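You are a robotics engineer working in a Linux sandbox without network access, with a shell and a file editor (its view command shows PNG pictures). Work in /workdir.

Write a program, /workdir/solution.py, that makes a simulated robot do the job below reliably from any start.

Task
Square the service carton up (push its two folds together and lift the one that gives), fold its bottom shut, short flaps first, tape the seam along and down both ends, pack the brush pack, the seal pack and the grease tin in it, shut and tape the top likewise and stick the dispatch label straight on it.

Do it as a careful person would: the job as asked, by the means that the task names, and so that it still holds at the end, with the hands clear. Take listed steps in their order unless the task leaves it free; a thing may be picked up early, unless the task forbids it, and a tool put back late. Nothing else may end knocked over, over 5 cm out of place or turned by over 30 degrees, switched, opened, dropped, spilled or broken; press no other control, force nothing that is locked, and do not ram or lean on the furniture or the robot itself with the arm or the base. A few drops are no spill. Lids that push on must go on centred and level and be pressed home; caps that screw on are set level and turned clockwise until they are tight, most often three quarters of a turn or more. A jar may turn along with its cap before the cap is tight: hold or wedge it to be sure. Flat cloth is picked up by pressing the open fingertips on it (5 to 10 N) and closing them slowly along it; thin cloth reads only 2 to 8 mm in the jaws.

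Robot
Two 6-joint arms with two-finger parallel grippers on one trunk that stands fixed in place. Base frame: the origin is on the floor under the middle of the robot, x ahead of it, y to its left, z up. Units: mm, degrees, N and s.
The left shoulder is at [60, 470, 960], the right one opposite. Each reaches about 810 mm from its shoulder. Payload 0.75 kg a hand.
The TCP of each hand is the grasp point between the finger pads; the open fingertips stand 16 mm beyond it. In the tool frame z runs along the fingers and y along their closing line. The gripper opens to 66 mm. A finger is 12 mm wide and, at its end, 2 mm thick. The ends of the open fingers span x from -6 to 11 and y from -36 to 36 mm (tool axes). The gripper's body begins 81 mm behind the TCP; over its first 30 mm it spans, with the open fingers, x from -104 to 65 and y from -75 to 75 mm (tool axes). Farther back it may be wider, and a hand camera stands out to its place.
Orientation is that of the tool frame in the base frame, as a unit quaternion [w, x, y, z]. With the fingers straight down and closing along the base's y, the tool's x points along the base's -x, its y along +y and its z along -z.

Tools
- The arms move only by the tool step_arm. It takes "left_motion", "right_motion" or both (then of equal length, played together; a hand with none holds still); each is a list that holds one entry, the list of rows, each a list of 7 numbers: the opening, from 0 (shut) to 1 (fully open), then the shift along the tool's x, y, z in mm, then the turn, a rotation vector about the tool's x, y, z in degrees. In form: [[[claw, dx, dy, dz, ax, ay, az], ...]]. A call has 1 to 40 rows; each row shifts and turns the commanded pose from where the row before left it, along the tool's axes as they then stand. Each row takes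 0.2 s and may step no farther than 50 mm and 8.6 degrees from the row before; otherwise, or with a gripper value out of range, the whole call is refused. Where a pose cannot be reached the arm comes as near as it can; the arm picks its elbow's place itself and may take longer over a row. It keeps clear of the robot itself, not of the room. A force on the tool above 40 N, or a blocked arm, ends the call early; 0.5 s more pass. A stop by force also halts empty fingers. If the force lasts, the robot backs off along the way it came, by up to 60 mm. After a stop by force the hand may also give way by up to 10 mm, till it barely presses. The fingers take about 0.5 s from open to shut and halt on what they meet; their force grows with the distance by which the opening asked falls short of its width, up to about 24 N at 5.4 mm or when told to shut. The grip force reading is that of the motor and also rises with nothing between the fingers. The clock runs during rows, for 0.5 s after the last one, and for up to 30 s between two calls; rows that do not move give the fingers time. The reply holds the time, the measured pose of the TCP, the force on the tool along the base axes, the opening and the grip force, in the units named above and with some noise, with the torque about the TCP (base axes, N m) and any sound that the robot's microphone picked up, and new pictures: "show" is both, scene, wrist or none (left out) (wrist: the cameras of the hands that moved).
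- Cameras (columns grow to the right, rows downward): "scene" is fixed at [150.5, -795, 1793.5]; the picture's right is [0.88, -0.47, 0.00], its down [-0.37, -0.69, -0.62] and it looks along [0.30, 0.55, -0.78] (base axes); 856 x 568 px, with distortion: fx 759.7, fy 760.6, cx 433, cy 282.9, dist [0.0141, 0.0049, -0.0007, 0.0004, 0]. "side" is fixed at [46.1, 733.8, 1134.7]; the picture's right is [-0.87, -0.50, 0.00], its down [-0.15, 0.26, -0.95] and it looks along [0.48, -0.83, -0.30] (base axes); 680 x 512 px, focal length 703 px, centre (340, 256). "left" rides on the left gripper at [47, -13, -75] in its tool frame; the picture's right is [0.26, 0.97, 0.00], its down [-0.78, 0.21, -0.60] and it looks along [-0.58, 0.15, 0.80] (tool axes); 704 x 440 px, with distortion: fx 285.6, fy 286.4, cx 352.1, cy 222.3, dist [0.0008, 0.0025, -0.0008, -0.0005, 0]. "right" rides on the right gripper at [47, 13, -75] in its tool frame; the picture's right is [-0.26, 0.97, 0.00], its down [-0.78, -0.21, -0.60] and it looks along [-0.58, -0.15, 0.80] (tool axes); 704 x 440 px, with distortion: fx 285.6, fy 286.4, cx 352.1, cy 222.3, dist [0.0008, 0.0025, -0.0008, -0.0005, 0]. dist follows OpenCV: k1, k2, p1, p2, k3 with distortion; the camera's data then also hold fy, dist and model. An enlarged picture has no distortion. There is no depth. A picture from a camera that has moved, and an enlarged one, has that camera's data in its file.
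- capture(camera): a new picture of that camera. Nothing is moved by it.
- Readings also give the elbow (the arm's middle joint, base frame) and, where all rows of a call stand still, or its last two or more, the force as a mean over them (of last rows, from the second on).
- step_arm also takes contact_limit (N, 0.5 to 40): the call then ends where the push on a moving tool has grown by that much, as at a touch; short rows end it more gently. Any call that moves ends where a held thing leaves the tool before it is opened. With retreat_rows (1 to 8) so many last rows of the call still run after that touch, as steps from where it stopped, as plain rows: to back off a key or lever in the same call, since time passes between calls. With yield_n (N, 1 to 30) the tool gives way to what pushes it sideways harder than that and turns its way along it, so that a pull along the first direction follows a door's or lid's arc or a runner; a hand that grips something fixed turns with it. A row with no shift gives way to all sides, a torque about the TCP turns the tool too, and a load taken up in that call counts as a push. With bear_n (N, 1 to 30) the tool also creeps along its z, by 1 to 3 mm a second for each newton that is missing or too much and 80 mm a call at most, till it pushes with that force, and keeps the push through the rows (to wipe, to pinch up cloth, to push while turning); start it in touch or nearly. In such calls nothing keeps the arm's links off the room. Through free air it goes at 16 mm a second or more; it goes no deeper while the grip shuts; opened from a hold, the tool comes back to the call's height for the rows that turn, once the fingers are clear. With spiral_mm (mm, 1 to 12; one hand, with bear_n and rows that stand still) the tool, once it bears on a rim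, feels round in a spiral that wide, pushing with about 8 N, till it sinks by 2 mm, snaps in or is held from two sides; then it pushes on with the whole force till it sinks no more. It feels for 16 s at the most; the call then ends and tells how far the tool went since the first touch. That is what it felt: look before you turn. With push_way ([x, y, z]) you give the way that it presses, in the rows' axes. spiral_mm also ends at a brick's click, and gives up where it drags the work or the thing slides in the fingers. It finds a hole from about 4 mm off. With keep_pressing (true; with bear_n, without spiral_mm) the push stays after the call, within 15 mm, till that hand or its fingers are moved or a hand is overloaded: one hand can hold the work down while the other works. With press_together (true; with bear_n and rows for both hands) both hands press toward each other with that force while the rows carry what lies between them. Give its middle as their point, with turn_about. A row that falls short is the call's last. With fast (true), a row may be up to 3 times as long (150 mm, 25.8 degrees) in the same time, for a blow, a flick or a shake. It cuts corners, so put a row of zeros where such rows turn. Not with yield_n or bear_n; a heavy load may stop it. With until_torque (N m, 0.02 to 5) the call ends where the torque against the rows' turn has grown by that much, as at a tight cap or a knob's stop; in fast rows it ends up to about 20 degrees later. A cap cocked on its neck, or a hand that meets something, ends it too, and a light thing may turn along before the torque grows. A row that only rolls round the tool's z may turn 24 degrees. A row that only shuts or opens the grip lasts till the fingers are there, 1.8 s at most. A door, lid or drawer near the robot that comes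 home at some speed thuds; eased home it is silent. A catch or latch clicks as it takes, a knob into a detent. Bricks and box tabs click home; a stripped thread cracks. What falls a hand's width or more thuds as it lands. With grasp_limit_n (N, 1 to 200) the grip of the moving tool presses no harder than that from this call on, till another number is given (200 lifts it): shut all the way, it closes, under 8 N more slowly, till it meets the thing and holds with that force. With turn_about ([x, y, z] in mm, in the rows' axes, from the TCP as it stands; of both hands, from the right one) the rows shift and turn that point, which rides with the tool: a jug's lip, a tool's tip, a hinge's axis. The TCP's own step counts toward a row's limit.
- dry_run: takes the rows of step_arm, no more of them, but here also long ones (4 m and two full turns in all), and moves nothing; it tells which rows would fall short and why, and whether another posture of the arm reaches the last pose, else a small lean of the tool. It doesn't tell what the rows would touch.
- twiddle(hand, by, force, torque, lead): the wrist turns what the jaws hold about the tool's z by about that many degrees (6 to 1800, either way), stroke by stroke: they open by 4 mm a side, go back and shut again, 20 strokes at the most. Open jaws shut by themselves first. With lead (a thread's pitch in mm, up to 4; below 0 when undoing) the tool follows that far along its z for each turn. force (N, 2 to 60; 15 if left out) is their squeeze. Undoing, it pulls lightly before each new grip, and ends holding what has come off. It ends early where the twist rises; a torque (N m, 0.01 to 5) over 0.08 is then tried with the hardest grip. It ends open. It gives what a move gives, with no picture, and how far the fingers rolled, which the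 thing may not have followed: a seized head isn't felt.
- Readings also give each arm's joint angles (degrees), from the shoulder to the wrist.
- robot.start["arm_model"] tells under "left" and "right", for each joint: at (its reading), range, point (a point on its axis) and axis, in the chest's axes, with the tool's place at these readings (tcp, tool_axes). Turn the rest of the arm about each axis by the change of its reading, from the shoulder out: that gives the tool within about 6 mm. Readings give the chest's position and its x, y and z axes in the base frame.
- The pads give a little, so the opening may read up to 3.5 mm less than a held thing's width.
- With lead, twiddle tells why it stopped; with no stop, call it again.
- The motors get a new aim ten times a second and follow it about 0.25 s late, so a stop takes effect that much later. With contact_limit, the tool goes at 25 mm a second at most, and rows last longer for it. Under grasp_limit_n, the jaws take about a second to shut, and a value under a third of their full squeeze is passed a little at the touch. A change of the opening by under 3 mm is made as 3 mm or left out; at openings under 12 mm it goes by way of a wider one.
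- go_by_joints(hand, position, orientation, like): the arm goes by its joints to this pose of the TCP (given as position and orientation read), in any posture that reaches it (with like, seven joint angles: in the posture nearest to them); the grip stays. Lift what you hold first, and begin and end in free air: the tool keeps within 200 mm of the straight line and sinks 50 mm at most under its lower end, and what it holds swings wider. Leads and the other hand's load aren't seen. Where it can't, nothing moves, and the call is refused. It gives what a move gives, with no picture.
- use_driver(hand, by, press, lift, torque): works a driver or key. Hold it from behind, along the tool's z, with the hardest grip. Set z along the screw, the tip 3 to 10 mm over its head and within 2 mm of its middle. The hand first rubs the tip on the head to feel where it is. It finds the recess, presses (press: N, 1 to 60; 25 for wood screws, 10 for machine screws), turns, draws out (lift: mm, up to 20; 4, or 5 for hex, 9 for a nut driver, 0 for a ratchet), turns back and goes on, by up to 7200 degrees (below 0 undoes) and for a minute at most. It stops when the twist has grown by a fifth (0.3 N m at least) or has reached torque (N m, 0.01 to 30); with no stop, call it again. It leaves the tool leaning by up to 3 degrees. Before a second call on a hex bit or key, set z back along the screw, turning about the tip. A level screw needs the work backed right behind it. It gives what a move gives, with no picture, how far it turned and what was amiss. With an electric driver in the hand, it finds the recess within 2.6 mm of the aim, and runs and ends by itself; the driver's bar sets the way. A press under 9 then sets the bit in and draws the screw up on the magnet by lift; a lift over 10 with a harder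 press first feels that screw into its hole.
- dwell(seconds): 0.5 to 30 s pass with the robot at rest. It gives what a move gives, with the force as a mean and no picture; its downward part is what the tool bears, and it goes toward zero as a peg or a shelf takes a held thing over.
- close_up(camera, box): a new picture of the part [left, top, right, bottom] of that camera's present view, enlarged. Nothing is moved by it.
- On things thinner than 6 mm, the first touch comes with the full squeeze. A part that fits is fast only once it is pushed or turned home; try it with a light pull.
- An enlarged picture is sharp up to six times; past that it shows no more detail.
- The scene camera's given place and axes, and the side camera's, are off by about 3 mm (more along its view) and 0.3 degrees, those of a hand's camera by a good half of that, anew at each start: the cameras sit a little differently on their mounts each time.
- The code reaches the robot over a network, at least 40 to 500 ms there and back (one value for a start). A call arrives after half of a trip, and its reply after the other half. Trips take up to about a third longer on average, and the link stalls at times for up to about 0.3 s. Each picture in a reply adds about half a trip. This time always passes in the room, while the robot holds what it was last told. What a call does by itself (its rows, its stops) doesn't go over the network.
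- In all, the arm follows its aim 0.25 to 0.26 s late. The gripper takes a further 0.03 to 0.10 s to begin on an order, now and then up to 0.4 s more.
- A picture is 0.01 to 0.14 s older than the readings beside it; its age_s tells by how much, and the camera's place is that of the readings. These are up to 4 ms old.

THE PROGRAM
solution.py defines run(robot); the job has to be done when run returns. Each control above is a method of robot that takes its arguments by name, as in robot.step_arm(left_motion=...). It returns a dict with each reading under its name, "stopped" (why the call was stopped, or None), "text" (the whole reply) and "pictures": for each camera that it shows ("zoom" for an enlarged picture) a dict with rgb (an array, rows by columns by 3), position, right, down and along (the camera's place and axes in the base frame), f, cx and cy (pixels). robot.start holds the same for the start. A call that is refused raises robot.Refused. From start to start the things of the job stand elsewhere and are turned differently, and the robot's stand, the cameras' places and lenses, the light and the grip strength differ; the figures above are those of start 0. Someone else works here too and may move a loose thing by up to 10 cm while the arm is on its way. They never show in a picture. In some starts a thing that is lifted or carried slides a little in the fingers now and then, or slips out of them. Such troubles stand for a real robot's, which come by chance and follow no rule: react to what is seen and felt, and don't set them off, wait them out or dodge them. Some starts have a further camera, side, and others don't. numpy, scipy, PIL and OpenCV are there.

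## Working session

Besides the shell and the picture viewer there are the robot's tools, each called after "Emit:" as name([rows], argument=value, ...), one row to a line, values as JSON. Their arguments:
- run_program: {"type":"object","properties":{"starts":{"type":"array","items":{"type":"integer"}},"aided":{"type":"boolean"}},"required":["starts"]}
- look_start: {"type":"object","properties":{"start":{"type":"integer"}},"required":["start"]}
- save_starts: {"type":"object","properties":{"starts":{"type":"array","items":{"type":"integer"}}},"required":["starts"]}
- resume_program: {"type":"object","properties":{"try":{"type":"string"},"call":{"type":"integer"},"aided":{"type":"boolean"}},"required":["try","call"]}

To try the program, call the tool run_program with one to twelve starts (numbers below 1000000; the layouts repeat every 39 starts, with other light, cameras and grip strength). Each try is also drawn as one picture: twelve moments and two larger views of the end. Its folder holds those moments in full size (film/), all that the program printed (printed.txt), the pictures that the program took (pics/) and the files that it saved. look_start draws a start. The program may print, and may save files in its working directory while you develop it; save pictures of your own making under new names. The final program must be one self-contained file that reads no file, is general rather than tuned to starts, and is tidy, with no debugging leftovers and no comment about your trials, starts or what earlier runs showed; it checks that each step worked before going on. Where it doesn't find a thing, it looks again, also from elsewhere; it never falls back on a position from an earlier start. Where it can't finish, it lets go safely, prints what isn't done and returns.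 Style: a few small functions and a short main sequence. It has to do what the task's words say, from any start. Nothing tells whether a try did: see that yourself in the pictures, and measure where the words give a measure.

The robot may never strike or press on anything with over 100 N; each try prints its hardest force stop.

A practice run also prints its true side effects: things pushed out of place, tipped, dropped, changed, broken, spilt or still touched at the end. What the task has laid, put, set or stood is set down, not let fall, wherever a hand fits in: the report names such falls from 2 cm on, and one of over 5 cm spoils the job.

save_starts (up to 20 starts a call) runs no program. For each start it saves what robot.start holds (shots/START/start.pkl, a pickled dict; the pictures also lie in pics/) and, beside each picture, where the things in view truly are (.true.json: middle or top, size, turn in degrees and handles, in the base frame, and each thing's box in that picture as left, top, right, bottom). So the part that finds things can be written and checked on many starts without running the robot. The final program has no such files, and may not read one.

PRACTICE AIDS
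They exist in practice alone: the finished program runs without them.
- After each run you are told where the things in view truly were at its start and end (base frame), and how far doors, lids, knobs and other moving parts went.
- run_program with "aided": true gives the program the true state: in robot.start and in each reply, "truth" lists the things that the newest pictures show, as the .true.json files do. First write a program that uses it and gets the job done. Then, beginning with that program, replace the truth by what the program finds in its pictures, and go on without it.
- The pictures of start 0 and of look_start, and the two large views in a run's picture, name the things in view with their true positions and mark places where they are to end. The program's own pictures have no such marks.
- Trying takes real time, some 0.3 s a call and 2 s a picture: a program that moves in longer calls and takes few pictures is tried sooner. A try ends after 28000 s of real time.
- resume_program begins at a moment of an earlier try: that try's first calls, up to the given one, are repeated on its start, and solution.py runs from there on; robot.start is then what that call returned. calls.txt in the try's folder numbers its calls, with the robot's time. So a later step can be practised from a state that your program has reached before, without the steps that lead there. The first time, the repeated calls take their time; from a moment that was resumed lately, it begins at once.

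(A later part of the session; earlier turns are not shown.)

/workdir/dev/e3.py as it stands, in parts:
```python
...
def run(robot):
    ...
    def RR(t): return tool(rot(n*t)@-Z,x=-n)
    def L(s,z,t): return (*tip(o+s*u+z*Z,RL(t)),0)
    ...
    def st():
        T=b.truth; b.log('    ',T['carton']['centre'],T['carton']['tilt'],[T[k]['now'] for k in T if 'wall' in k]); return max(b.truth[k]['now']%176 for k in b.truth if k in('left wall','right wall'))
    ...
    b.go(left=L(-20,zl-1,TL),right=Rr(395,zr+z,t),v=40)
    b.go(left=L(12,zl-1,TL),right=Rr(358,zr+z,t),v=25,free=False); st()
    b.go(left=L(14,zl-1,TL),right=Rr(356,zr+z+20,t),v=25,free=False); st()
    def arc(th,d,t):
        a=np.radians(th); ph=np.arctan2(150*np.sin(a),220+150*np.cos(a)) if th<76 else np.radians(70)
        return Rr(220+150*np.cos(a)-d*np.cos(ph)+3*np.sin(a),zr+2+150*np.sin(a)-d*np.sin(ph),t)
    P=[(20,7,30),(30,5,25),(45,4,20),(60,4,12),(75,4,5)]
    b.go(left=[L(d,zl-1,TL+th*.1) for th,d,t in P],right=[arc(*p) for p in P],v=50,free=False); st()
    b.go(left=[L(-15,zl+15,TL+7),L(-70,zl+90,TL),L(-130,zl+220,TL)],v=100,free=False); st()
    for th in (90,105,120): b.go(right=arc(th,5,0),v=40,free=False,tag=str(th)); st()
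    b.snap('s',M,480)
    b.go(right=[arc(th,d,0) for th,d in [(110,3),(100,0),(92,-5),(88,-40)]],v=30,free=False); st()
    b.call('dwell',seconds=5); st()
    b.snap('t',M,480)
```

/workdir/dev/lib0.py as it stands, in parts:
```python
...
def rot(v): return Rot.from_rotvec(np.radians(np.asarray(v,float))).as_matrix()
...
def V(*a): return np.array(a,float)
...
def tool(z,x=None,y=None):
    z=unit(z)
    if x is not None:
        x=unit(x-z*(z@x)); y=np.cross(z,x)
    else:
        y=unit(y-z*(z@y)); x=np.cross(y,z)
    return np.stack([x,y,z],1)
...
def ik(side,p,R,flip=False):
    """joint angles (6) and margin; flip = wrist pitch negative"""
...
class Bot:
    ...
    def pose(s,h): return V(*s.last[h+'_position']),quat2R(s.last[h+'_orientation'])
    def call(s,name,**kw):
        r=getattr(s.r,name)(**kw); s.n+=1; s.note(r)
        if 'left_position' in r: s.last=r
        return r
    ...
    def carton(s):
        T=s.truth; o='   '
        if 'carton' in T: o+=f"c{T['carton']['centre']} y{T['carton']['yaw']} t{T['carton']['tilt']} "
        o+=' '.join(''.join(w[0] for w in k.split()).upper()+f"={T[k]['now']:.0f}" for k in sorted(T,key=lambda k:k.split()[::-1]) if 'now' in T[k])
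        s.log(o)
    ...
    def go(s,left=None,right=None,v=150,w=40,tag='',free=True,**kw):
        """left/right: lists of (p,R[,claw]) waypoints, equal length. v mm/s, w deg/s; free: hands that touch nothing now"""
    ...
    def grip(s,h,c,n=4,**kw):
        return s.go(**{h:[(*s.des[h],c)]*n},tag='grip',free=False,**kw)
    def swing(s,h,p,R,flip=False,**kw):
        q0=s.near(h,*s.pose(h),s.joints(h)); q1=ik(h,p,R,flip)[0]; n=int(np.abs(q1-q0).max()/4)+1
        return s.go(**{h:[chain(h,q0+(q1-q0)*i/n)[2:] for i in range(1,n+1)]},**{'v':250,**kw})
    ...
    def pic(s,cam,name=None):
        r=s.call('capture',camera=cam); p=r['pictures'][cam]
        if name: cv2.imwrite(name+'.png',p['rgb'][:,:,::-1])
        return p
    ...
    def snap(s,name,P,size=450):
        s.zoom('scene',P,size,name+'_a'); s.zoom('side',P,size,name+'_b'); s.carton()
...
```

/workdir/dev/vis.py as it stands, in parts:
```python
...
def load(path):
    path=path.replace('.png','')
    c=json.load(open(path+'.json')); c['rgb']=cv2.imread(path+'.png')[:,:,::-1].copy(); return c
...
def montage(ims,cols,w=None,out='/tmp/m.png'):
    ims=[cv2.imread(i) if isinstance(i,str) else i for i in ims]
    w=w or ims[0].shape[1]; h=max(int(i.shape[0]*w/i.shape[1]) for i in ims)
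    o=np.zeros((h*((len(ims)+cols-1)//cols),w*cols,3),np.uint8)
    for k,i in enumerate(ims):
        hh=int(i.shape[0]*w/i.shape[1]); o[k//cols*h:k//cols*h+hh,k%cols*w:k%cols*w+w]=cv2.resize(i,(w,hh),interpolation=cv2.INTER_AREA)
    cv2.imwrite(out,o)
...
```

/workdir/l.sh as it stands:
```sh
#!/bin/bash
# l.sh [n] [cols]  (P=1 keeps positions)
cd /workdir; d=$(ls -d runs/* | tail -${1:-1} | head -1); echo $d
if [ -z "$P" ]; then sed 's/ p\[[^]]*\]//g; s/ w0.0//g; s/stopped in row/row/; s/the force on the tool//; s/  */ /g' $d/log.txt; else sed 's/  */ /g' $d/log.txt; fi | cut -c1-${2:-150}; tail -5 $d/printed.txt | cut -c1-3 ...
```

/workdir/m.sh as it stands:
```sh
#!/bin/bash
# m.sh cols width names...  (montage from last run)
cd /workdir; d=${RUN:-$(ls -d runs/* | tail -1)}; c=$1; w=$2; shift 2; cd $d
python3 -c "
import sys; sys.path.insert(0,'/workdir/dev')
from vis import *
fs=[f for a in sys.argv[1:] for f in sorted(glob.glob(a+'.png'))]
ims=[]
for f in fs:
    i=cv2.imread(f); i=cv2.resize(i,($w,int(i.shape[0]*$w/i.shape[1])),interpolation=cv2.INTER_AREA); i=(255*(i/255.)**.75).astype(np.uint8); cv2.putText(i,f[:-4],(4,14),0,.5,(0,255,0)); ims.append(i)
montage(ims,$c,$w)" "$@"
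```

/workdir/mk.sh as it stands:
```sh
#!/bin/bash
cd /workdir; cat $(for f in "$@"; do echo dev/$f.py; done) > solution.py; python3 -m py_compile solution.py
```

```bash
cd /workdir; ./l.sh; ./m.sh 3 520 'r?' 'a?'
```

```text
runs/025_start1
#1 t30 L e[ 0.8 -0.7 2.8] r0.4 F[-3.8 5.7 14.6]
#2 t34 L e[ 0.4 1.1 -4.5] r1.5 F[ 6. -4.5 1.8]
#3 t36 R e[ 2.2 1.4 -9. ] r1.4 F[-11. -6.4 -5.3] w22.0
#4 t38 R e[1.7 2.1 8.9] r0.9 F[-1.7 -0.3 -1.5] w22.0 STOP row 8 (right hand): changed by as much as was asked; the commanded pose now l
case 0 [485.4 -39.3 752.9]
#5 t40 R e[1.6 1.1 4.8] r1.2 F[9.5 6.2 2.6] w22.0
#6 roll t44 R e[1.6 0.6 5.3] r1.1 F[7.7 5.1 2.3] w22.0
#9 up t47 R e[ -1.3 -1.8 -14.4] r1.6 F[ 8.9 5.6 -6.8] w22.0
 red tape gun ([409.0, -31.0, 918.0], -125.0, 86, [761.0, 1075.0], [[396.0, -22.0, 1012.0]])
 c[426.0, -45.0, 742.0] y-98.0 t0 BBF=0 FBF=0 LBF=0 RBF=-0 BTF=0 FTF=-0 LTF=0 BW=178 LW=2
#11 t49 R e[-0.7 0. 0.4] r0.6 F[ 6.3 6.8 -6.4] w22.0
#12 t52 R e[-1.1 2.3 11.7] r1.9 F[-1.2 0.5 1.5] w22.0 STOP row 10 (right hand): changed by as much as was asked; the commanded pose now 
case 1 [450.9 -33.3 755.7]
#13 t54 R e[-0.3 1. 6.2] r0.8 F[-1.1 2.1 8.8] w22.0
 !! limit right [ 57.6 17.8 112.3 -176.9 6.3 -39.8]
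#14 roll t57 R e[ 9.5 -2.7 5.9] r1.2 F[4.5 5. 0.1] w22.0 STOP right hand out of reach, approached as far as the arm can: row 9 (row 9: joint 4 at its 
 !! limit right [ 58.2 15.9 112.7 4.3 -5.2 138.6]
#16 up t58 R e[ 8.3 -5.2 -22.5] r2.8 F[ 3.8 4.3 -8.6] w22.0 STOP right hand out of reach, approached as far as the arm can: row 4 (row 4: joint 4 at i
 red tape gun ([371.0, -26.0, 916.0], -18.0, 87, [750.0, 1082.0], [[316.0, -11.0, 992.0]])
 c[426.0, -45.0, 742.0] y-98.0 t0 BBF=0 FBF=0 LBF=0 RBF=-0 BTF=0 FTF=0 LTF=0 BW=178 LW=2
 !! limit right [ 25.4 71.1 11.3 54.6 83.9 140.4]
#18 t59 R e[-235.2 37.8 8.1] r56.8 F[ 0.4 2. -8.8] w22.0 STOP right hand out of reach, approached as far as the arm can: row 1 (row 1: the arm can't t
 !! limit right [ 25.4 72.9 16.2 55.4 80.1 134.9]
#19 t60 R e[-234.3 38.2 53.9] r56.7 F[ 0. -3. -6.8] w22.0 STOP right hand out of reach, approached as far as the arm can: row 1 (row 1: the arm can't 
case 2 [450.9 -33.3 797.9]
 !! limit right [ 25.4 70.9 11.3 54.6 84. 140.6]
#20 t61 R e[-232.1 37.4 8. ] r56.6 F[-0.8 -1.5 -4.6] w22.0 STOP right hand out of reach, approached as far as the arm can: row 1 (row 1: the arm can't
 !! limit right [ 57.2 14.8 111.6 100.5 2.7 46.4]
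#21 roll t62 R e[-181.2 28.9 9.6] r56.1 F[-1.3 -4.2 -3.9] w22.0 STOP right hand out of reach, approached as far as the arm can: row 1 (row 1: the arm 
 !! limit right [ 56.5 14.8 110.9 84.7 4. 62.8]
#23 up t63 R e[-164.9 25.7 -26.8] r55.6 F[-1. -3.5 -3.2] w22.0 STOP right hand out of reach, approached as far as the arm can: row 1 (row 1: the arm c
 red tape gun ([376.0, -27.0, 919.0], -17.0, 88, [752.0, 1085.0], [[323.0, -13.0, 996.0]])
 c[426.0, -45.0, 742.0] y-98.0 t0 BBF=0 FBF=0 LBF=0 RBF=-0 BTF=0 FTF=0 LTF=0 BW=178 LW=2
```

View /tmp/m.png

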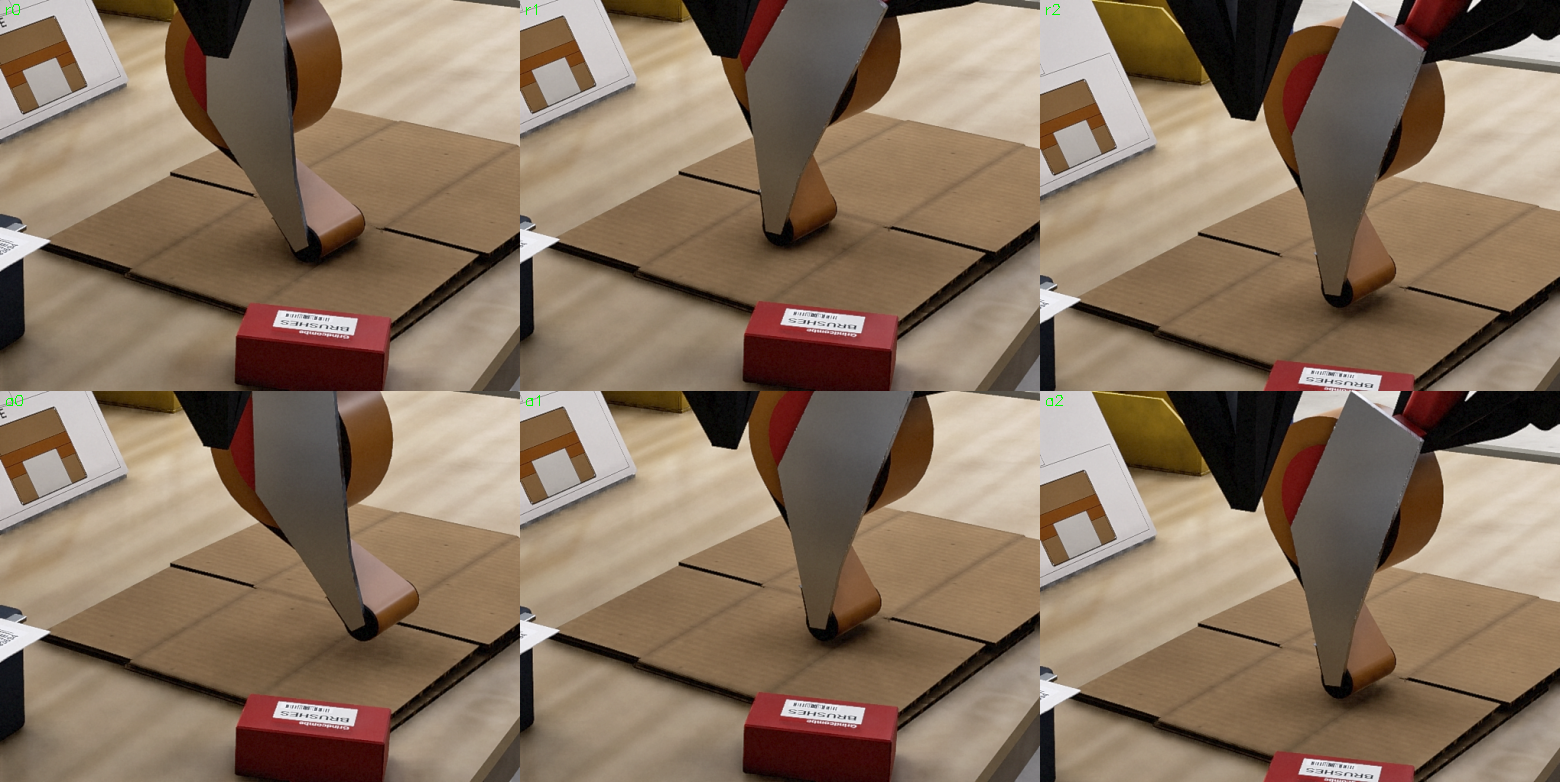

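```bash
cd /workdir; cat runs/024_start1/calls.txt | cut -c1-100; cat runs/024_start1/log.txt | cut -c1-200 | tail -22
```

```text
1 2.4 s step_arm
2 4.2 s step_arm
3 6.0 s step_arm
4 8.0 s step_arm
5 9.6 s step_arm
6 12.5 s step_arm
7 14.3 s step_arm
8 16.7 s step_arm
9 18.7 s step_arm
10 19.7 s step_arm
11 21.9 s step_arm
12 23.5 s step_arm
13 28.2 s step_arm
14 31.8 s step_arm
15 33.5 s step_arm
16 35.1 s step_arm
17 36.7 s step_arm
18 36.8 s close_up
19 37.0 s close_up
20 41.9 s step_arm
21 47.5 s dwell
22 47.6 s close_up
23 47.8 s close_up
#9  t19 R p[ 370.6 -385.6  751.1] e[2.3 1.1 9.7] r0.5 F[-0.8 -0.5  3.6] w0.0 STOP stopped in row 6 (right hand): the force on the tool changed by as much as was asked; the commanded pose now l
740.8812709128732 737.6812709128733
#10  t20 L p[429.7  40.6 754.4] e[ 1.2 -1.   1.1] r0.4 F[ 7.8 -6.8 -1.6] w0.0 R p[ 365.4 -386.   757.9] e[-2.9  0.7 -1.2] r1.0 F[ 4.7 -0.3 -5.8] w0.0
#11  t22 L p[432.7  22.1 754.2] e[ 8.6 12.2  0.9] r0.7 F[-12.6  23.6  11.5] w0.0 R p[ 373.5 -361.3  755.8] e[  0.  -11.3  -3.3] r1.5 F[ -7.9 -17.7   5.2] w0.0
     [435.0, -100.0, 744.0] 1 [2.0, 2.0, 178.0]
#12  t24 L p[433.7  21.7 753.7] e[ 9.9 13.8  0.4] r0.9 F[-13.   28.2  13.3] w0.0 R p[ 372.7 -359.9  775.7] e[ -1.1 -11.9  -3.4] r1.5 F[  2.5 -16.2  -4.9] w0.0
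     [436.0, -100.0, 744.0] 1 [9.6, 9.6, 170.4]
#13  t28 L p[433.   24.1 754.4] e[7.6 4.6 2.4] r1.0 F[2.  2.3 4. ] w0.0 R p[ 391.2 -248.3  902.2] e[ 2.8 -4.3  3.6] r1.1 F[-3.3 -8.3  7.2] w0.0
     [434.0, -99.0, 745.0] 1 [74.8, 74.8, 105.2]
#14  t32 L p[442.9 152.9 970.1] e[-0.9  2.4 -4.2] r0.4 F[-1.4  0.3 -4.9] w0.0
     [428.0, -49.0, 742.0] 0 [158.9, 21.1, 21.1]
#15 90 t34 R p[ 390.3 -206.7  897.1] e[-3.4 -0.7 -3.9] r1.2 F[-5.8 -6.  -0.5] w0.0
     [428.0, -49.0, 742.0] 0 [158.9, 21.1, 21.1]
#16 105 t35 R p[ 396.1 -168.5  891.2] e[-3.1 -1.  -4.7] r1.2 F[-6.2 -6.2 -0.7] w0.0
     [428.0, -49.0, 742.0] 0 [158.9, 21.1, 21.1]
#17 120 t37 R p[ 400.7 -132.6  875.5] e[-3.5 -1.3 -5.4] r1.4 F[-7.2 -6.3 -0.3] w0.0
     [428.0, -49.0, 742.0] 0 [158.9, 21.1, 21.1]
   c[428.0, -49.0, 742.0] y-106.0 t0 BBF=0 FBF=1 LBF=0 RBF=1 BTF=0 FTF=1 RTF=0 BW=159 LW=21 RW=21
#20  t42 R p[ 389.5 -227.9  936.9] e[-1.4 -1.5 -6.3] r1.6 F[ 5.4  5.2 -0.7] w0.0
     [428.0, -49.0, 742.0] 0 [158.9, 21.1, 21.1]
     [428.0, -49.0, 742.0] 0 [158.9, 21.1, 21.1]
   c[428.0, -49.0, 742.0] y-106.0 t0 BBF=0 LBF=0 RBF=1 BTF=0 FTF=1 RTF=0 BW=159 LW=21 RW=21
```

```bash
cd /workdir; python3 - <<'E'
s=open('dev/e3.py').read()
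s=s[:s.index("    b.go(left=[L(-15,zl+15,TL+7)")]
s+='''    def fork(th,w,t,ds,dz):
        a=np.radians(th); R=RR(t); P=o+(220+150*np.cos(a)+3*np.sin(a)+ds)*u+(zr+5+150*np.sin(a)+dz)*Z
        return (P-R@V(2,w/2+2,16),R,w/66)
    w=30
    b.go(right=[fork(75,w*k/4,5+28*k/4,-2,-4) for k in(1,2,3,4)],v=25,w=15,free=False,tag='open'); st(); b.snap('a',o+250*u+860*Z,200)
    b.go(right=[fork(75,w,33,-2,6),fork(75,w,33,-26,6)],v=25,free=False,tag='over'); st(); b.snap('b',o+250*u+860*Z,200)
    b.go(right=fork(75,w,33,-26,-4),v=25,free=False,tag='press'); st()
    b.go(left=[L(-15,zl+15,TL+7),L(-70,zl+90,TL),L(-130,zl+220,TL)],v=100,free=False); st()
    for th in (90,105,120,135): b.go(right=fork(th,w,33,-26,-4),v=40,free=False,tag=str(th)); st()
    b.snap('s',M,480)
    b.go(right=[fork(th,w,33,-26,-3) for th in(120,105,90)],v=40,free=False); st()
    b.go(right=fork(90,w,33,-26,40),v=40,free=False); st()
    b.call('dwell',seconds=5); st()
    b.call('dwell',seconds=20); st()
    b.snap('t',M,480)
'''
open('dev/e5.py','w').write(s)
E
./mk.sh lib0 e5; python3 dev/mock.py 1
```

```text
no limits
```

Emit:
run_program(starts=[1], aided=true)

```text
start 1: the program ran to its end; ended at 78 s after 33 calls; force stops 0; side effects: none; picture: runs/026_start1/film.png
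truly, at the start (base frame, mm): service carton middle [435.0, -66.0, 742.0], turned -100.0 degrees; brush pack middle [335.0, 120.0, 755.0], turned 16.0 degrees; service carton inside top [391.0, -59.0, 818.0], turned -100.0 degrees; seal pack middle [433.0, 399.0, 753.0], turned -142.0 degrees; grease tin middle [553.0, 334.0, 757.0], turned 23.0 degrees; dispatch label middle [525.0, 218.0, 815.0], turned -91.0 degrees; label feeder middle [551.0, 217.0, 777.0], turned -91.0 degrees; service carton front bottom flap middle [348.0, -51.0, 742.0], turned to 0.0 degrees (shut 90.0, open 0.0); service carton back bottom flap middle [322.0, -199.0, 751.0], turned to 0.0 degrees (shut 90.0, open 0.0); service carton left bottom flap middle [358.0, -17.0, 748.0], turned to 0.0 degrees (shut 90.0, open 0.0); service carton back wall middle [410.0, -214.0, 751.0], turned to 178.0 degrees (shut 90.0, open 0.0); service carton left wall middle [441.0, -32.0, 748.0], turned to 2.0 degrees (shut 90.0, open 0.0); service carton right bottom flap middle [320.0, -234.0, 744.0], turned to -0.0 degrees (shut 90.0, open 0.0); service carton right wall middle [404.0, -249.0, 744.0], turned to 2.0 degrees (shut 90.0, open 0.0); service carton front top flap middle [523.0, -81.0, 742.0], turned to 0.0 degrees (shut 90.0, open 0.0); service carton left top flap middle [525.0, -46.0, 748.0], turned to 0.0 degrees (shut 90.0, open 0.0)
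truly, at the end (base frame, mm): service carton middle [435.0, -93.0, 742.0], turned -99.0 degrees; brush pack middle [335.0, 120.0, 755.0], turned 16.0 degrees; service carton inside top [391.0, -87.0, 818.0], turned -99.0 degrees; seal pack middle [433.0, 399.0, 753.0], turned -142.0 degrees; grease tin middle [553.0, 334.0, 757.0], turned 23.0 degrees; dispatch label middle [525.0, 218.0, 815.0], turned -91.0 degrees; service carton back wall middle [432.0, -113.0, 894.0], turned to 97.8 degrees (shut 90.0, open 0.0); service carton right wall middle [416.0, -214.0, 818.0], turned to 82.2 degrees (shut 90.0, open 0.0); service carton back bottom flap middle [344.0, -100.0, 894.0], turned to 0.0 degrees (shut 90.0, open 0.0); service carton right bottom flap middle [332.0, -201.0, 818.0], turned to -0.0 degrees (shut 90.0, open 0.0); service carton back top flap middle [519.0, -127.0, 894.0], turned to 0.0 degrees (shut 90.0, open 0.0); service carton right top flap middle [500.0, -227.0, 818.0], turned to -0.0 degrees (shut 90.0, open 0.0); service carton left wall middle [450.0, 7.0, 818.0], turned to 82.2 degrees (shut 90.0, open 0.0); service carton left bottom flap middle [366.0, 20.0, 818.0], turned to 0.0 degrees (shut 90.0, open 0.0); service carton front bottom flap middle [347.0, -80.0, 742.0], turned to 0.3 degrees (shut 90.0, open 0.0); label feeder middle [551.0, 217.0, 777.0], turned -91.0 degrees
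truly, parts that move: service carton front bottom flap turns from 90 (shut) to 0 (open) degrees: 0 at the start, 0 to 0.3 on the way, 0.3 at the end; service carton back bottom flap turns from 90 (shut) to 0 (open) degrees: 0 at the start, 0 to 0 on the way, 0 at the end; service carton left bottom flap turns from 90 (shut) to 0 (open) degrees: 0 at the start, 0 to 0 on the way, 0 at the end; service carton back wall turns from 90 (shut) to 0 (open) degrees: 178 at the start, 45 to 178 on the way, 97.8 at the end; service carton left wall turns from 90 (shut) to 0 (open) degrees: 2 at the start, 2 to 135 on the way, 82.2 at the end; service carton right bottom flap turns from 90 (shut) to 0 (open) degrees: -0 at the start, -0 to -0 on the way, -0 at the end; service carton right wall turns from 90 (shut) to 0 (open) degrees: 2 at the start, 2 to 135 on the way, 82.2 at the end; service carton front top flap turns from 90 (shut) to 0 (open) degrees: 0 at the start, 0 to 0.1 on the way, 0.1 at the end
```

```bash
cd /workdir; ./l.sh | tail -32; ./m.sh 4 400 'a_?' 'b_?' 's_?' 't_?'
```

```text
#11 t22 L e[10.6 11.7 0.8] r1.0 F[-9.5 21.8 9.3] R e[ 0.7 -11.9 -2.8] r1.5 F[ -8.6 -18.8 8.1]
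 [436.0, -101.0, 742.0] 0 [2.0, 2.0, 178.0]
#12 t24 L e[13.1 13.8 0.4] r1.3 F[-8.9 25.2 10.6] R e[ -1. -12.9 -4.4] r1.5 F[ 3.4 -18. -4.9]
 [438.0, -101.0, 747.0] 3 [2.0, 2.0, 178.0]
#13 t28 L e[10.3 8.3 2.3] r1.2 F[0.5 6.9 5.6] R e[ 2.3 -4.9 2.4] r1.1 F[-3.4 -8.1 6. ]
 [434.0, -97.0, 743.0] 0 [72.4, 72.4, 107.6]
#14 open t31 R e[-1. -1.1 -0. ] r0.9 F[-1. -1.4 6.8] w30.1
 [434.0, -97.0, 742.0] 0 [73.0, 72.9, 107.1]
 c[434.0, -97.0, 742.0] y-101.0 t0 BBF=0 FBF=0 LBF=0 RBF=-0 FTF=0 LTF=0 RTF=-0 BW=107 LW=73 RW=73
#17 over t34 R e[-2.3 -1.3 -2.7] r1.2 F[-5.7 -4.7 2. ] w29.7
 [432.0, -98.0, 743.0] 1 [82.2, 82.2, 97.8]
 c[432.0, -98.0, 743.0] y-102.0 t0 BBF=0 FBF=0 LBF=0 RBF=-0 FTF=0 LTF=0 RTF=-0 BW=98 LW=82 RW=82
#20 press t35 R e[-1.4 2.8 5.3] r1.1 F[-0.4 -3.3 14.5] w31.0
 [433.0, -98.0, 743.0] 0 [84.2, 84.2, 95.8]
#21 t39 L e[-0.4 2.7 -4. ] r0.6 F[-1.9 0.2 -4.4]
 [433.0, -97.0, 742.0] 0 [83.8, 96.2, 83.8]
#22 90 t40 R e[-0.1 0.6 0.9] r0.7 F[-3.4 -4. 5.9] w30.4
 [433.0, -97.0, 742.0] 0 [97.4, 82.6, 97.4]
#23 105 t42 R e[-2.2 -0.5 -2.7] r1.0 F[-5.2 -3.6 3.2] w30.1
 [433.0, -97.0, 742.0] 0 [112.0, 68.0, 112.0]
#24 120 t44 R e[-3.7 -0.6 -3.8] r1.1 F[-5.3 -5.5 2. ] w29.9
 [434.0, -93.0, 742.0] 0 [125.9, 54.1, 125.9]
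#25 135 t45 R e[-0.8 0.6 3.4] r0.4 F[-6.3 -8.3 9.4] w30.2
 [439.0, -79.0, 742.0] 0 [135.0, 45.0, 135.0]
 c[439.0, -79.0, 742.0] y-100.0 t0 BBF=0 FBF=0 LBF=0 RBF=-0 BTF=0 FTF=0 RTF=-0 BW=45 LW=135 RW=135
#28 t49 R e[-5. 2.7 0.4] r1.0 F[4.7 4.1 1.4] w30.4
 [435.0, -94.0, 742.0] 0 [96.9, 83.1, 96.9]
#29 t51 R e[-3.7 0. -4.4] r1.3 F[-0.4 -0.2 -4.9] w29.9
 [435.0, -93.0, 742.0] 0 [97.7, 82.3, 82.3]
 [435.0, -93.0, 742.0] 0 [97.8, 82.2, 82.2]
 [435.0, -93.0, 742.0] 0 [97.8, 82.2, 82.2]
 c[435.0, -93.0, 742.0] y-99.0 t0 BBF=0 FBF=0 LBF=0 RBF=-0 BTF=0 RTF=-0 BW=98 LW=82 RW=82
```

View /tmp/m.png

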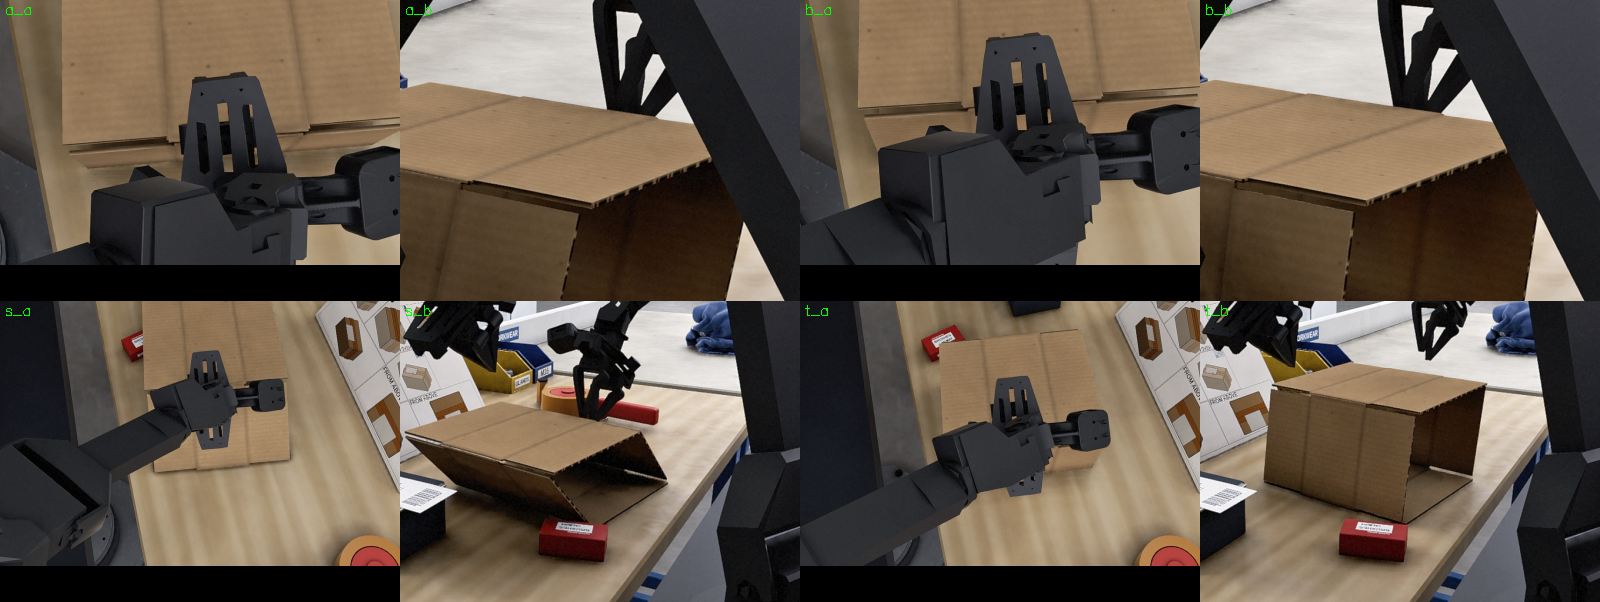

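```bash
cd /workdir; cat dev/vis.py; python3 - <<'E'
import sys; sys.path.insert(0,'/workdir/dev')
from vis import *
import pickle
ims=[]
for s in (24,8,6,1):
    st=pickle.load(open(f'/workdir/shots/{s}/start.pkl','rb')); c=st['pictures']['scene']
    im=np.ascontiguousarray((255*(c['rgb'][:,:,::-1]/255.)**.55).astype(np.uint8))
    for z,col in((833,(0,255,0)),(740,(0,0,255))):
        for x in (100,150,200):
            pts=np.array([[x,y,z] for y in range(-600,601,100)],float); d=pts-c['position']; zz=d@c['along']; uv=np.stack([c['cx']+c['f']*(d@c['right'])/zz,c['cy']+c['f']*(d@c['down'])/zz],1)
            for p in uv: cv2.circle(im,tuple(int(v) for v in p),2,col,-1)
    ims.append(im)
montage(ims,2,800)
E
```

```text
import numpy as np, cv2, json, pickle, glob
np.set_printoptions(precision=1, suppress=True, linewidth=200)
def load(path):
    path=path.replace('.png','')
    c=json.load(open(path+'.json')); c['rgb']=cv2.imread(path+'.png')[:,:,::-1].copy(); return c
def project(c,P):
    P=np.asarray(P,float); d=P-np.array(c['position'])
    z=d@np.array(c['along']); x=d@np.array(c['right'])/z; y=d@np.array(c['down'])/z
    k=c.get('dist')
    if k is not None:
        r2=x*x+y*y; s=1+k[0]*r2+k[1]*r2*r2+k[4]*r2**3
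        x,y=x*s+2*k[2]*x*y+k[3]*(r2+2*x*x), y*s+k[2]*(r2+2*y*y)+2*k[3]*x*y
    return np.stack([c['f']*x+c['cx'],c.get('fy',c['f'])*y+c['cy']],-1)
def ray(c,uv):
    uv=np.asarray(uv,float).reshape(-1,1,2)
    K=np.array([[c['f'],0,c['cx']],[0,c.get('fy',c['f']),c['cy']],[0,0,1]])
    n=cv2.undistortPoints(uv,K,np.array(c.get('dist',[0]*5),float)).reshape(-1,2)
    d=n[:,:1]*np.array(c['right'])+n[:,1:]*np.array(c['down'])+np.array(c['along'])
    return d/np.linalg.norm(d,axis=1)[:,None]
def onplane(c,uv,z):
    d=ray(c,uv); p=np.array(c['position']); return p+d*((z-p[2])/d[:,2:])
def rect(c,o,yaw,z,xr,yr,s=2,grid=20):
    a=np.radians(yaw); ex=np.array([np.cos(a),np.sin(a),0]); ey=np.array([-ex[1],ex[0],0])
    X,Y=np.meshgrid(np.arange(xr[0],xr[1],1/s),np.arange(yr[1],yr[0],-1/s))
    P=np.array([o[0],o[1],z])+X[...,None]*ex+Y[...,None]*ey
    uv=project(c,P).astype(np.float32)
    im=cv2.remap(c['rgb'],uv[...,0],uv[...,1],cv2.INTER_CUBIC)[:,:,::-1].copy()
    if grid:
        for x in range(int(np.ceil(xr[0]/grid))*grid,int(xr[1]),grid):
            for y in range(int(np.ceil(yr[0]/grid))*grid,int(yr[1]),grid):
                cv2.circle(im,(int((x-xr[0])*s),int((yr[1]-y)*s)),1,(255,255,0) if x and y else (255,0,0),-1)
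            cv2.putText(im,str(x),(int((x-xr[0])*s)-10,12),0,0.35,(255,255,255))
        for y in range(int(np.ceil(yr[0]/grid))*grid,int(yr[1]),grid): cv2.putText(im,str(y),(0,int((yr[1]-y)*s)+4),0,0.35,(255,255,255))
    return im
def montage(ims,cols,w=None,out='/tmp/m.png'):
    ims=[cv2.imread(i) if isinstance(i,str) else i for i in ims]
    w=w or ims[0].shape[1]; h=max(int(i.shape[0]*w/i.shape[1]) for i in ims)
    o=np.zeros((h*((len(ims)+cols-1)//cols),w*cols,3),np.uint8)
    for k,i in enumerate(ims):
        hh=int(i.shape[0]*w/i.shape[1]); o[k//cols*h:k//cols*h+hh,k%cols*w:k%cols*w+w]=cv2.resize(i,(w,hh),interpolation=cv2.INTER_AREA)
    cv2.imwrite(out,o)
def rect3(c,o,ex,ey,xr,yr,s=2,grid=20,gamma=1):
    X,Y=np.meshgrid(np.arange(xr[0],xr[1],1/s),np.arange(yr[1],yr[0],-1/s))
    P=np.array(o)+X[...,None]*ex+Y[...,None]*ey
    uv=project(c,P).astype(np.float32)
    im=cv2.remap(c['rgb'],uv[...,0],uv[...,1],cv2.INTER_CUBIC)[:,:,::-1].copy()
    im=(255*(im/255.)**gamma).astype(np.uint8)
    if grid:
        for x in range(int(np.ceil(xr[0]/grid))*grid,int(xr[1]),grid):
            for y in range(int(np.ceil(yr[0]/grid))*grid,int(yr[1]),grid):
                cv2.circle(im,(int((x-xr[0])*s),int((yr[1]-y)*s)),1,(255,255,0) if x and y else (0,0,255),-1)
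            cv2.putText(im,str(x),(int((x-xr[0])*s)-10,12),0,0.35,(0,0,255))
        for y in range(int(np.ceil(yr[0]/grid))*grid,int(yr[1]),grid): cv2.putText(im,str(y),(0,int((yr[1]-y)*s)+4),0,0.35,(0,0,255))
    return im
```

View /tmp/m.png

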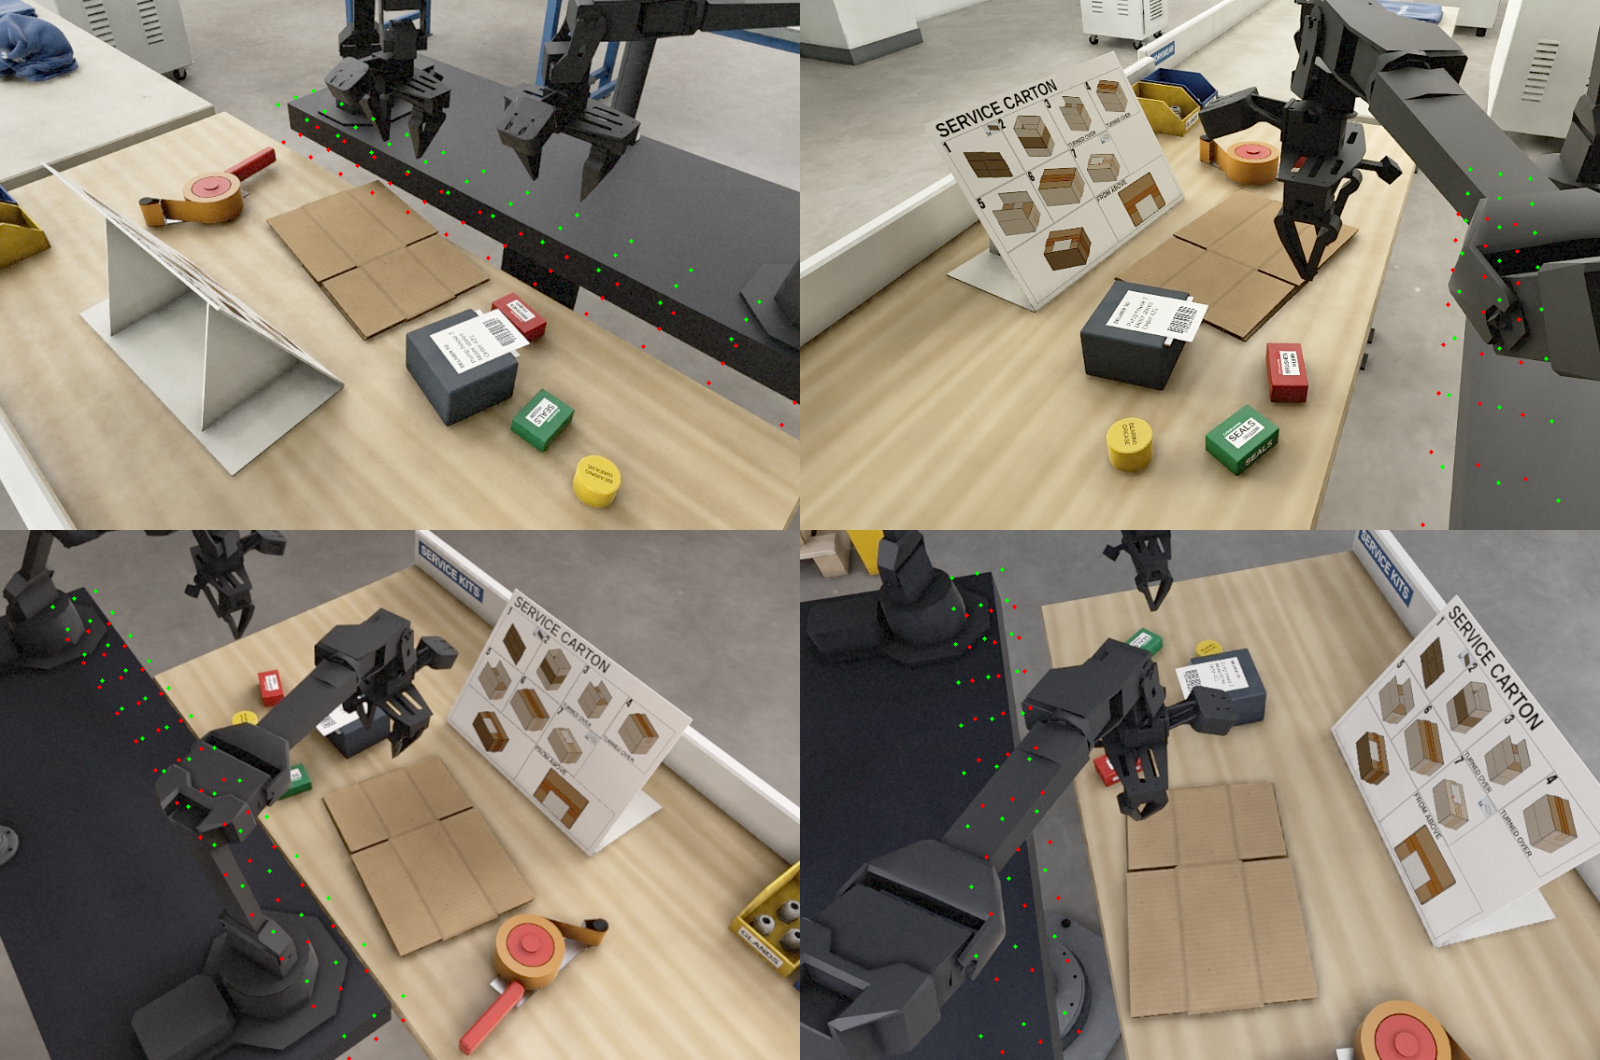

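```bash
cd /workdir
cat > dev/e6.py <<'E'
def tip(p,R,y=0): return (p-R@V(2,y,16),R)
def run(robot):
    b=Bot(robot); b.pic('scene'); T=b.seen; c=T['carton']; u=rot([0,0,c['yaw']])@X; n=np.cross(Z,u)
    F=V(*T['back bottom flap']['centre']); B0=np.stack([u,n,Z],1); C=F+88*n-76*Z
    R=tool(rot(Z*35)@n,x=SX*u); p=F-18*n
    b.go(right=(b.pose('right')[0]+V(-60,-60,40),b.pose('right')[1],.5))
    b.swing('right',p-50*R[:,2],R); b.go(right=(p,R),v=60); b.grip('right',0,5); b.carton()
    def hand(c,ph,yaw):
        M=rot(Z*yaw)@rot(u*-ph); return c+M@(p-C),M@R
    G=V(400,-220,0); P=[]
    for ph in range(10,91,10):
        a=np.radians(ph); q=C+(G-C)*ph/90; q[2]=742+126*np.sin(a)+75*np.cos(a)+25*ph/90; P.append(hand(q,ph,0))
    b.go(right=P[:4],v=100,w=25); b.carton(); b.snap('a',G+850*Z,500)
    b.go(right=P[4:],v=100,w=25); b.carton(); b.snap('b',G+850*Z,500)
    Y_=165-c['yaw']-360
    b.go(right=[hand(G+893*Z,90,Y_*k/8) for k in range(1,9)],v=100,w=30); b.carton()
    b.go(right=hand(G+867*Z,90,Y_),v=30); b.carton(); b.grip('right',.4,3); p2,R2=b.pose('right'); b.go(right=(p2+90*Z,R2)); b.snap('c',G+850*Z,500)
SX=1
E
./mk.sh lib0 e6; cat > /tmp/t.py <<'E'
import sys; sys.path.insert(0,'/workdir/dev')
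from lib0 import *
u=rot([0,0,-99])@X; n=np.cross(Z,u); F=V(344,-100,894); C=F+88*n-76*Z
for SX in(1,-1):
  for az in (20,35,50):
    R=tool(rot(Z*az)@n,x=SX*u); p=F-18*n; G=V(400,-220,0)
    def hand(c,ph,yaw):
        M=rot(Z*yaw)@rot(u*-ph); return c+M@(p-C),M@R
    print(SX,az)
    for ph,yaw in((0,0),(30,0),(60,0),(90,0),(90,-48),(90,-96)):
        a=np.radians(ph); q=C+(G-C)*ph/90; q[2]=742+126*np.sin(a)+75*np.cos(a)+25*ph/90
        print('  ',ph,yaw,*ik('right',*hand(q,ph,yaw)))
E
python3 /tmp/t.py | sed 's/\.[0-9]*//g'
```

```text
1 20
   0 0 [  78   35  121 -111   81   68] 348
   30 0 [ 64   1 122 -83  43  32 ] 343
   60 0 [ 41  -1 103 -12  43 -38] 420
   90 0 [ 22  16  82  17  71 -62] 494
   90 -48 [ 24   1  102   3  56  -9] 422
   90 -96 [ 37  -5 110 -17  63  58] 392
1 35
   0 0 [  73   32  130 -131   78   77] 305
   30 0 [  57   -3  130 -111   27   54] 305
   60 0 [ 34  -4 111  15  29 -66] 387
   90 0 [ 17  13   91  35  63  -76] 463
   90 -48 [ 23  -5 115   9  35 -15] 371
   90 -96 [ 44  -9  119 -36  56  76] 357
1 50
   0 0 [  64   30  137 -156    79   85] 275
   30 0 [  48   -3  136 -172    23  107] 280
   60 0 [  27   -4  118    61   29 -113] 361
   90 0 [ 12  12  99  55  59 -94] 434
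   90 -48 [ 22 -10  127  32  15 -39 ] 320
   90 -96 [ 51  -9 126 -58  55  98] 323
-1 20
   0 0 [  78   35  121 -111   81 -111] 348
   30 0 [  64    1  122  -83   43 -148 ] 343
   60 0 [ 41  -1 103 -12  43 141] 420
   90 0 [ 22  16  82  17  71 117] 494
   90 -48 [ 24   1  102   3  56 170] 422
   90 -96 [  37   -5  110  -17   63 -121] 392
-1 35
   0 0 [  73   32  130 -131   78 -102] 305
   30 0 [  57   -3  130 -111   27 -125] 305
   60 0 [ 34  -4 111  15  29 113] 387
   90 0 [ 17  13   91  35  63  103] 463
   90 -48 [ 23  -5 115   9  35 164] 371
   90 -96 [  44   -9   119  -36   56 -103] 357
-1 50
   0 0 [  64   30  137 -156    79  -94] 275
   30 0 [  48   -3  136 -172    23  -72] 280
   60 0 [ 27  -4 118   61  29  66] 361
   90 0 [12 12 99 55 59 85] 434
   90 -48 [ 22 -10  127  32  15 141 ] 320
   90 -96 [ 51  -9 126 -58  55 -81] 323
```

```bash
cd /workdir; sed -i 's/rot(Z\*35)@n/rot(Z*25)@n/' dev/e6.py; ./mk.sh lib0 e6; tail -22 solution.py | head -8
```

```text
        A.append(R@a); P.append(p); R=R@rot(a*t); p=p+R@l
    return np.array(A),np.array(P),p,np.stack([-R[:,2],R[:,1],R[:,0]],1)
def jac(side,q):
    A,P,p,R=chain(side,q); return np.hstack([np.cross(A,p-P)/1000,A])
def tip(p,R,y=0): return (p-R@V(2,y,16),R)
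def run(robot):
    b=Bot(robot); b.pic('scene'); T=b.seen; c=T['carton']; u=rot([0,0,c['yaw']])@X; n=np.cross(Z,u)
    F=V(*T['back bottom flap']['centre']); B0=np.stack([u,n,Z],1); C=F+88*n-76*Z
```

Emit:
resume_program(try="026_start1", call=30, aided=true)

```text
start 1: the program ran to its end; ended at 85 s after 19 calls; force stops 0; side effects: none; picture: runs/027_start1/film.png
truly, at the start (base frame, mm): service carton middle [435.0, -66.0, 742.0], turned -100.0 degrees; brush pack middle [335.0, 120.0, 755.0], turned 16.0 degrees; service carton inside top [391.0, -59.0, 818.0], turned -100.0 degrees; seal pack middle [433.0, 399.0, 753.0], turned -142.0 degrees; grease tin middle [553.0, 334.0, 757.0], turned 23.0 degrees; dispatch label middle [525.0, 218.0, 815.0], turned -91.0 degrees; label feeder middle [551.0, 217.0, 777.0], turned -91.0 degrees; service carton front bottom flap middle [348.0, -51.0, 742.0], turned to 0.0 degrees (shut 90.0, open 0.0); service carton back bottom flap middle [322.0, -199.0, 751.0], turned to 0.0 degrees (shut 90.0, open 0.0); service carton left bottom flap middle [358.0, -17.0, 748.0], turned to 0.0 degrees (shut 90.0, open 0.0); service carton back wall middle [410.0, -214.0, 751.0], turned to 178.0 degrees (shut 90.0, open 0.0); service carton left wall middle [441.0, -32.0, 748.0], turned to 2.0 degrees (shut 90.0, open 0.0); service carton right bottom flap middle [320.0, -234.0, 744.0], turned to -0.0 degrees (shut 90.0, open 0.0); service carton right wall middle [404.0, -249.0, 744.0], turned to 2.0 degrees (shut 90.0, open 0.0); service carton front top flap middle [523.0, -81.0, 742.0], turned to 0.0 degrees (shut 90.0, open 0.0); service carton left top flap middle [525.0, -46.0, 748.0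], turned to 0.0 degrees (shut 90.0, open 0.0)
truly, at the end (base frame, mm): service carton middle [447.0, -36.0, 742.0], turned -120.0 degrees; brush pack middle [335.0, 121.0, 755.0], turned 18.0 degrees; service carton inside top [408.0, -14.0, 818.0], turned -120.0 degrees; seal pack middle [433.0, 399.0, 753.0], turned -142.0 degrees; grease tin middle [553.0, 334.0, 757.0], turned 23.0 degrees; dispatch label middle [525.0, 218.0, 815.0], turned -91.0 degrees; service carton left bottom flap middle [424.0, 94.0, 818.0], turned to 0.0 degrees (shut 90.0, open 0.0); service carton left wall middle [498.0, 52.0, 818.0], turned to 82.2 degrees (shut 90.0, open 0.0); service carton back bottom flap middle [360.0, -9.0, 894.0], turned to 0.0 degrees (shut 90.0, open 0.0); service carton back wall middle [437.0, -54.0, 894.0], turned to 97.8 degrees (shut 90.0, open 0.0); label feeder middle [551.0, 217.0, 777.0], turned -91.0 degrees; service carton left top flap middle [571.0, 9.0, 818.0], turned to 0.0 degrees (shut 90.0, open 0.0); service carton back top flap middle [513.0, -98.0, 894.0], turned to 0.0 degrees (shut 90.0, open 0.0); service carton right top flap middle [459.0, -184.0, 818.0], turned to -0.0 degrees (shut 90.0, open 0.0); service carton right wall middle [385.0, -142.0, 818.0], turned to 82.2 degrees (shut 90.0, open 0.0); service carton front bottom flap middle [370.0, 8.0, 742.0], turned to 0.3 degrees (shut 90.0, open 0.0)
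truly, parts that move: service carton front bottom flap turns from 90 (shut) to 0 (open) degrees: 0 at the start, 0 to 0.3 on the way, 0.3 at the end; service carton back bottom flap turns from 90 (shut) to 0 (open) degrees: 0 at the start, 0 to 0 on the way, 0 at the end; service carton left bottom flap turns from 90 (shut) to 0 (open) degrees: 0 at the start, 0 to 0 on the way, 0 at the end; service carton back wall turns from 90 (shut) to 0 (open) degrees: 178 at the start, 45 to 178 on the way, 97.8 at the end; service carton left wall turns from 90 (shut) to 0 (open) degrees: 2 at the start, 2 to 135 on the way, 82.2 at the end; service carton right bottom flap turns from 90 (shut) to 0 (open) degrees: -0 at the start, -0 to 0.9 on the way, 0.9 at the end; service carton right wall turns from 90 (shut) to 0 (open) degrees: 2 at the start, 2 to 135 on the way, 82.2 at the end; service carton front top flap turns from 90 (shut) to 0 (open) degrees: 0 at the start, 0 to 0.1 on the way, 0.1 at the end
```

```bash
cd /workdir; P=1 ./l.sh 1 170 | head -12
```

```text
runs/027_start1
#2 t58 R p[ 330.3 -264.4 979.8] e[-0.1 0.2 5.1] r1.2 F[ 6.5 3.3 -0.2] w32.9
#3 t66 R p[ 280.7 -113.3 895. ] e[ 2.5 -2.4 1. ] r1.1 F[0.5 1.7 3.1] w32.9
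#4 t68 R p[327. -95.4 892.7] e[ 0.8 1.8 -1.3] r0.6 F[-1.6 -5. 3.8] w32.9
#5 grip t70 R p[327.5 -94.3 892.4] e[ 1.3 2.9 -1.6] r0.8 F[-2.6 -4.7 2.5] w0.0
 c[446.0, -36.0, 742.0] y-120.0 t0 BBF=0 FBF=0 LBF=0 RBF=1 BTF=0 RTF=-0 BW=87 LW=93 RW=93
#6 t72 R p[ 382.9 -159.3 1018.7] e[-2.3 -3.4 0.8] r0.5 F[-1.1 -0.1 -3.9] w0.0
 c[447.0, -36.0, 742.0] y-120.0 t0 BBF=0 LBF=0 RBF=1 BTF=0 LTF=0 RTF=-0 BW=98 LW=82 RW=82
 c[447.0, -36.0, 742.0] y-120.0 t0 BBF=0 LBF=0 RBF=1 BTF=0 LTF=0 RTF=-0 BW=98 LW=82 RW=82
#11 t76 R p[ 474. -232.3 995.4] e[-1.1 -0.4 -3.6] r1.2 F[-8.2 -3.2 -1.7] w0.0
 c[447.0, -36.0, 742.0] y-120.0 t0 BBF=0 LBF=0 RBF=1 BTF=0 LTF=0 RTF=-0 BW=98 LW=82 RW=82
 c[447.0, -36.0, 742.0] y-120.0 t0 BBF=0 LBF=0 RBF=1 BTF=0 LTF=0 RTF=-0 BW=98 LW=82 RW=82
```

```bash
cd /workdir; python3 - <<'E'
s=open('dev/e6.py').read()
s=s.replace("V(-60,-60,40)","V(-60,-60,110)").replace("b.swing('right',p-50*R[:,2],R); b.go(right=(p,R),v=60)","b.swing('right',p-60*R[:,2]+150*Z,R); b.go(right=(p-60*R[:,2],R)); b.go(right=(p,R),v=60)")
open('dev/e6.py','w').write(s)
E
./mk.sh lib0 e6
```

```text
(no output)
```

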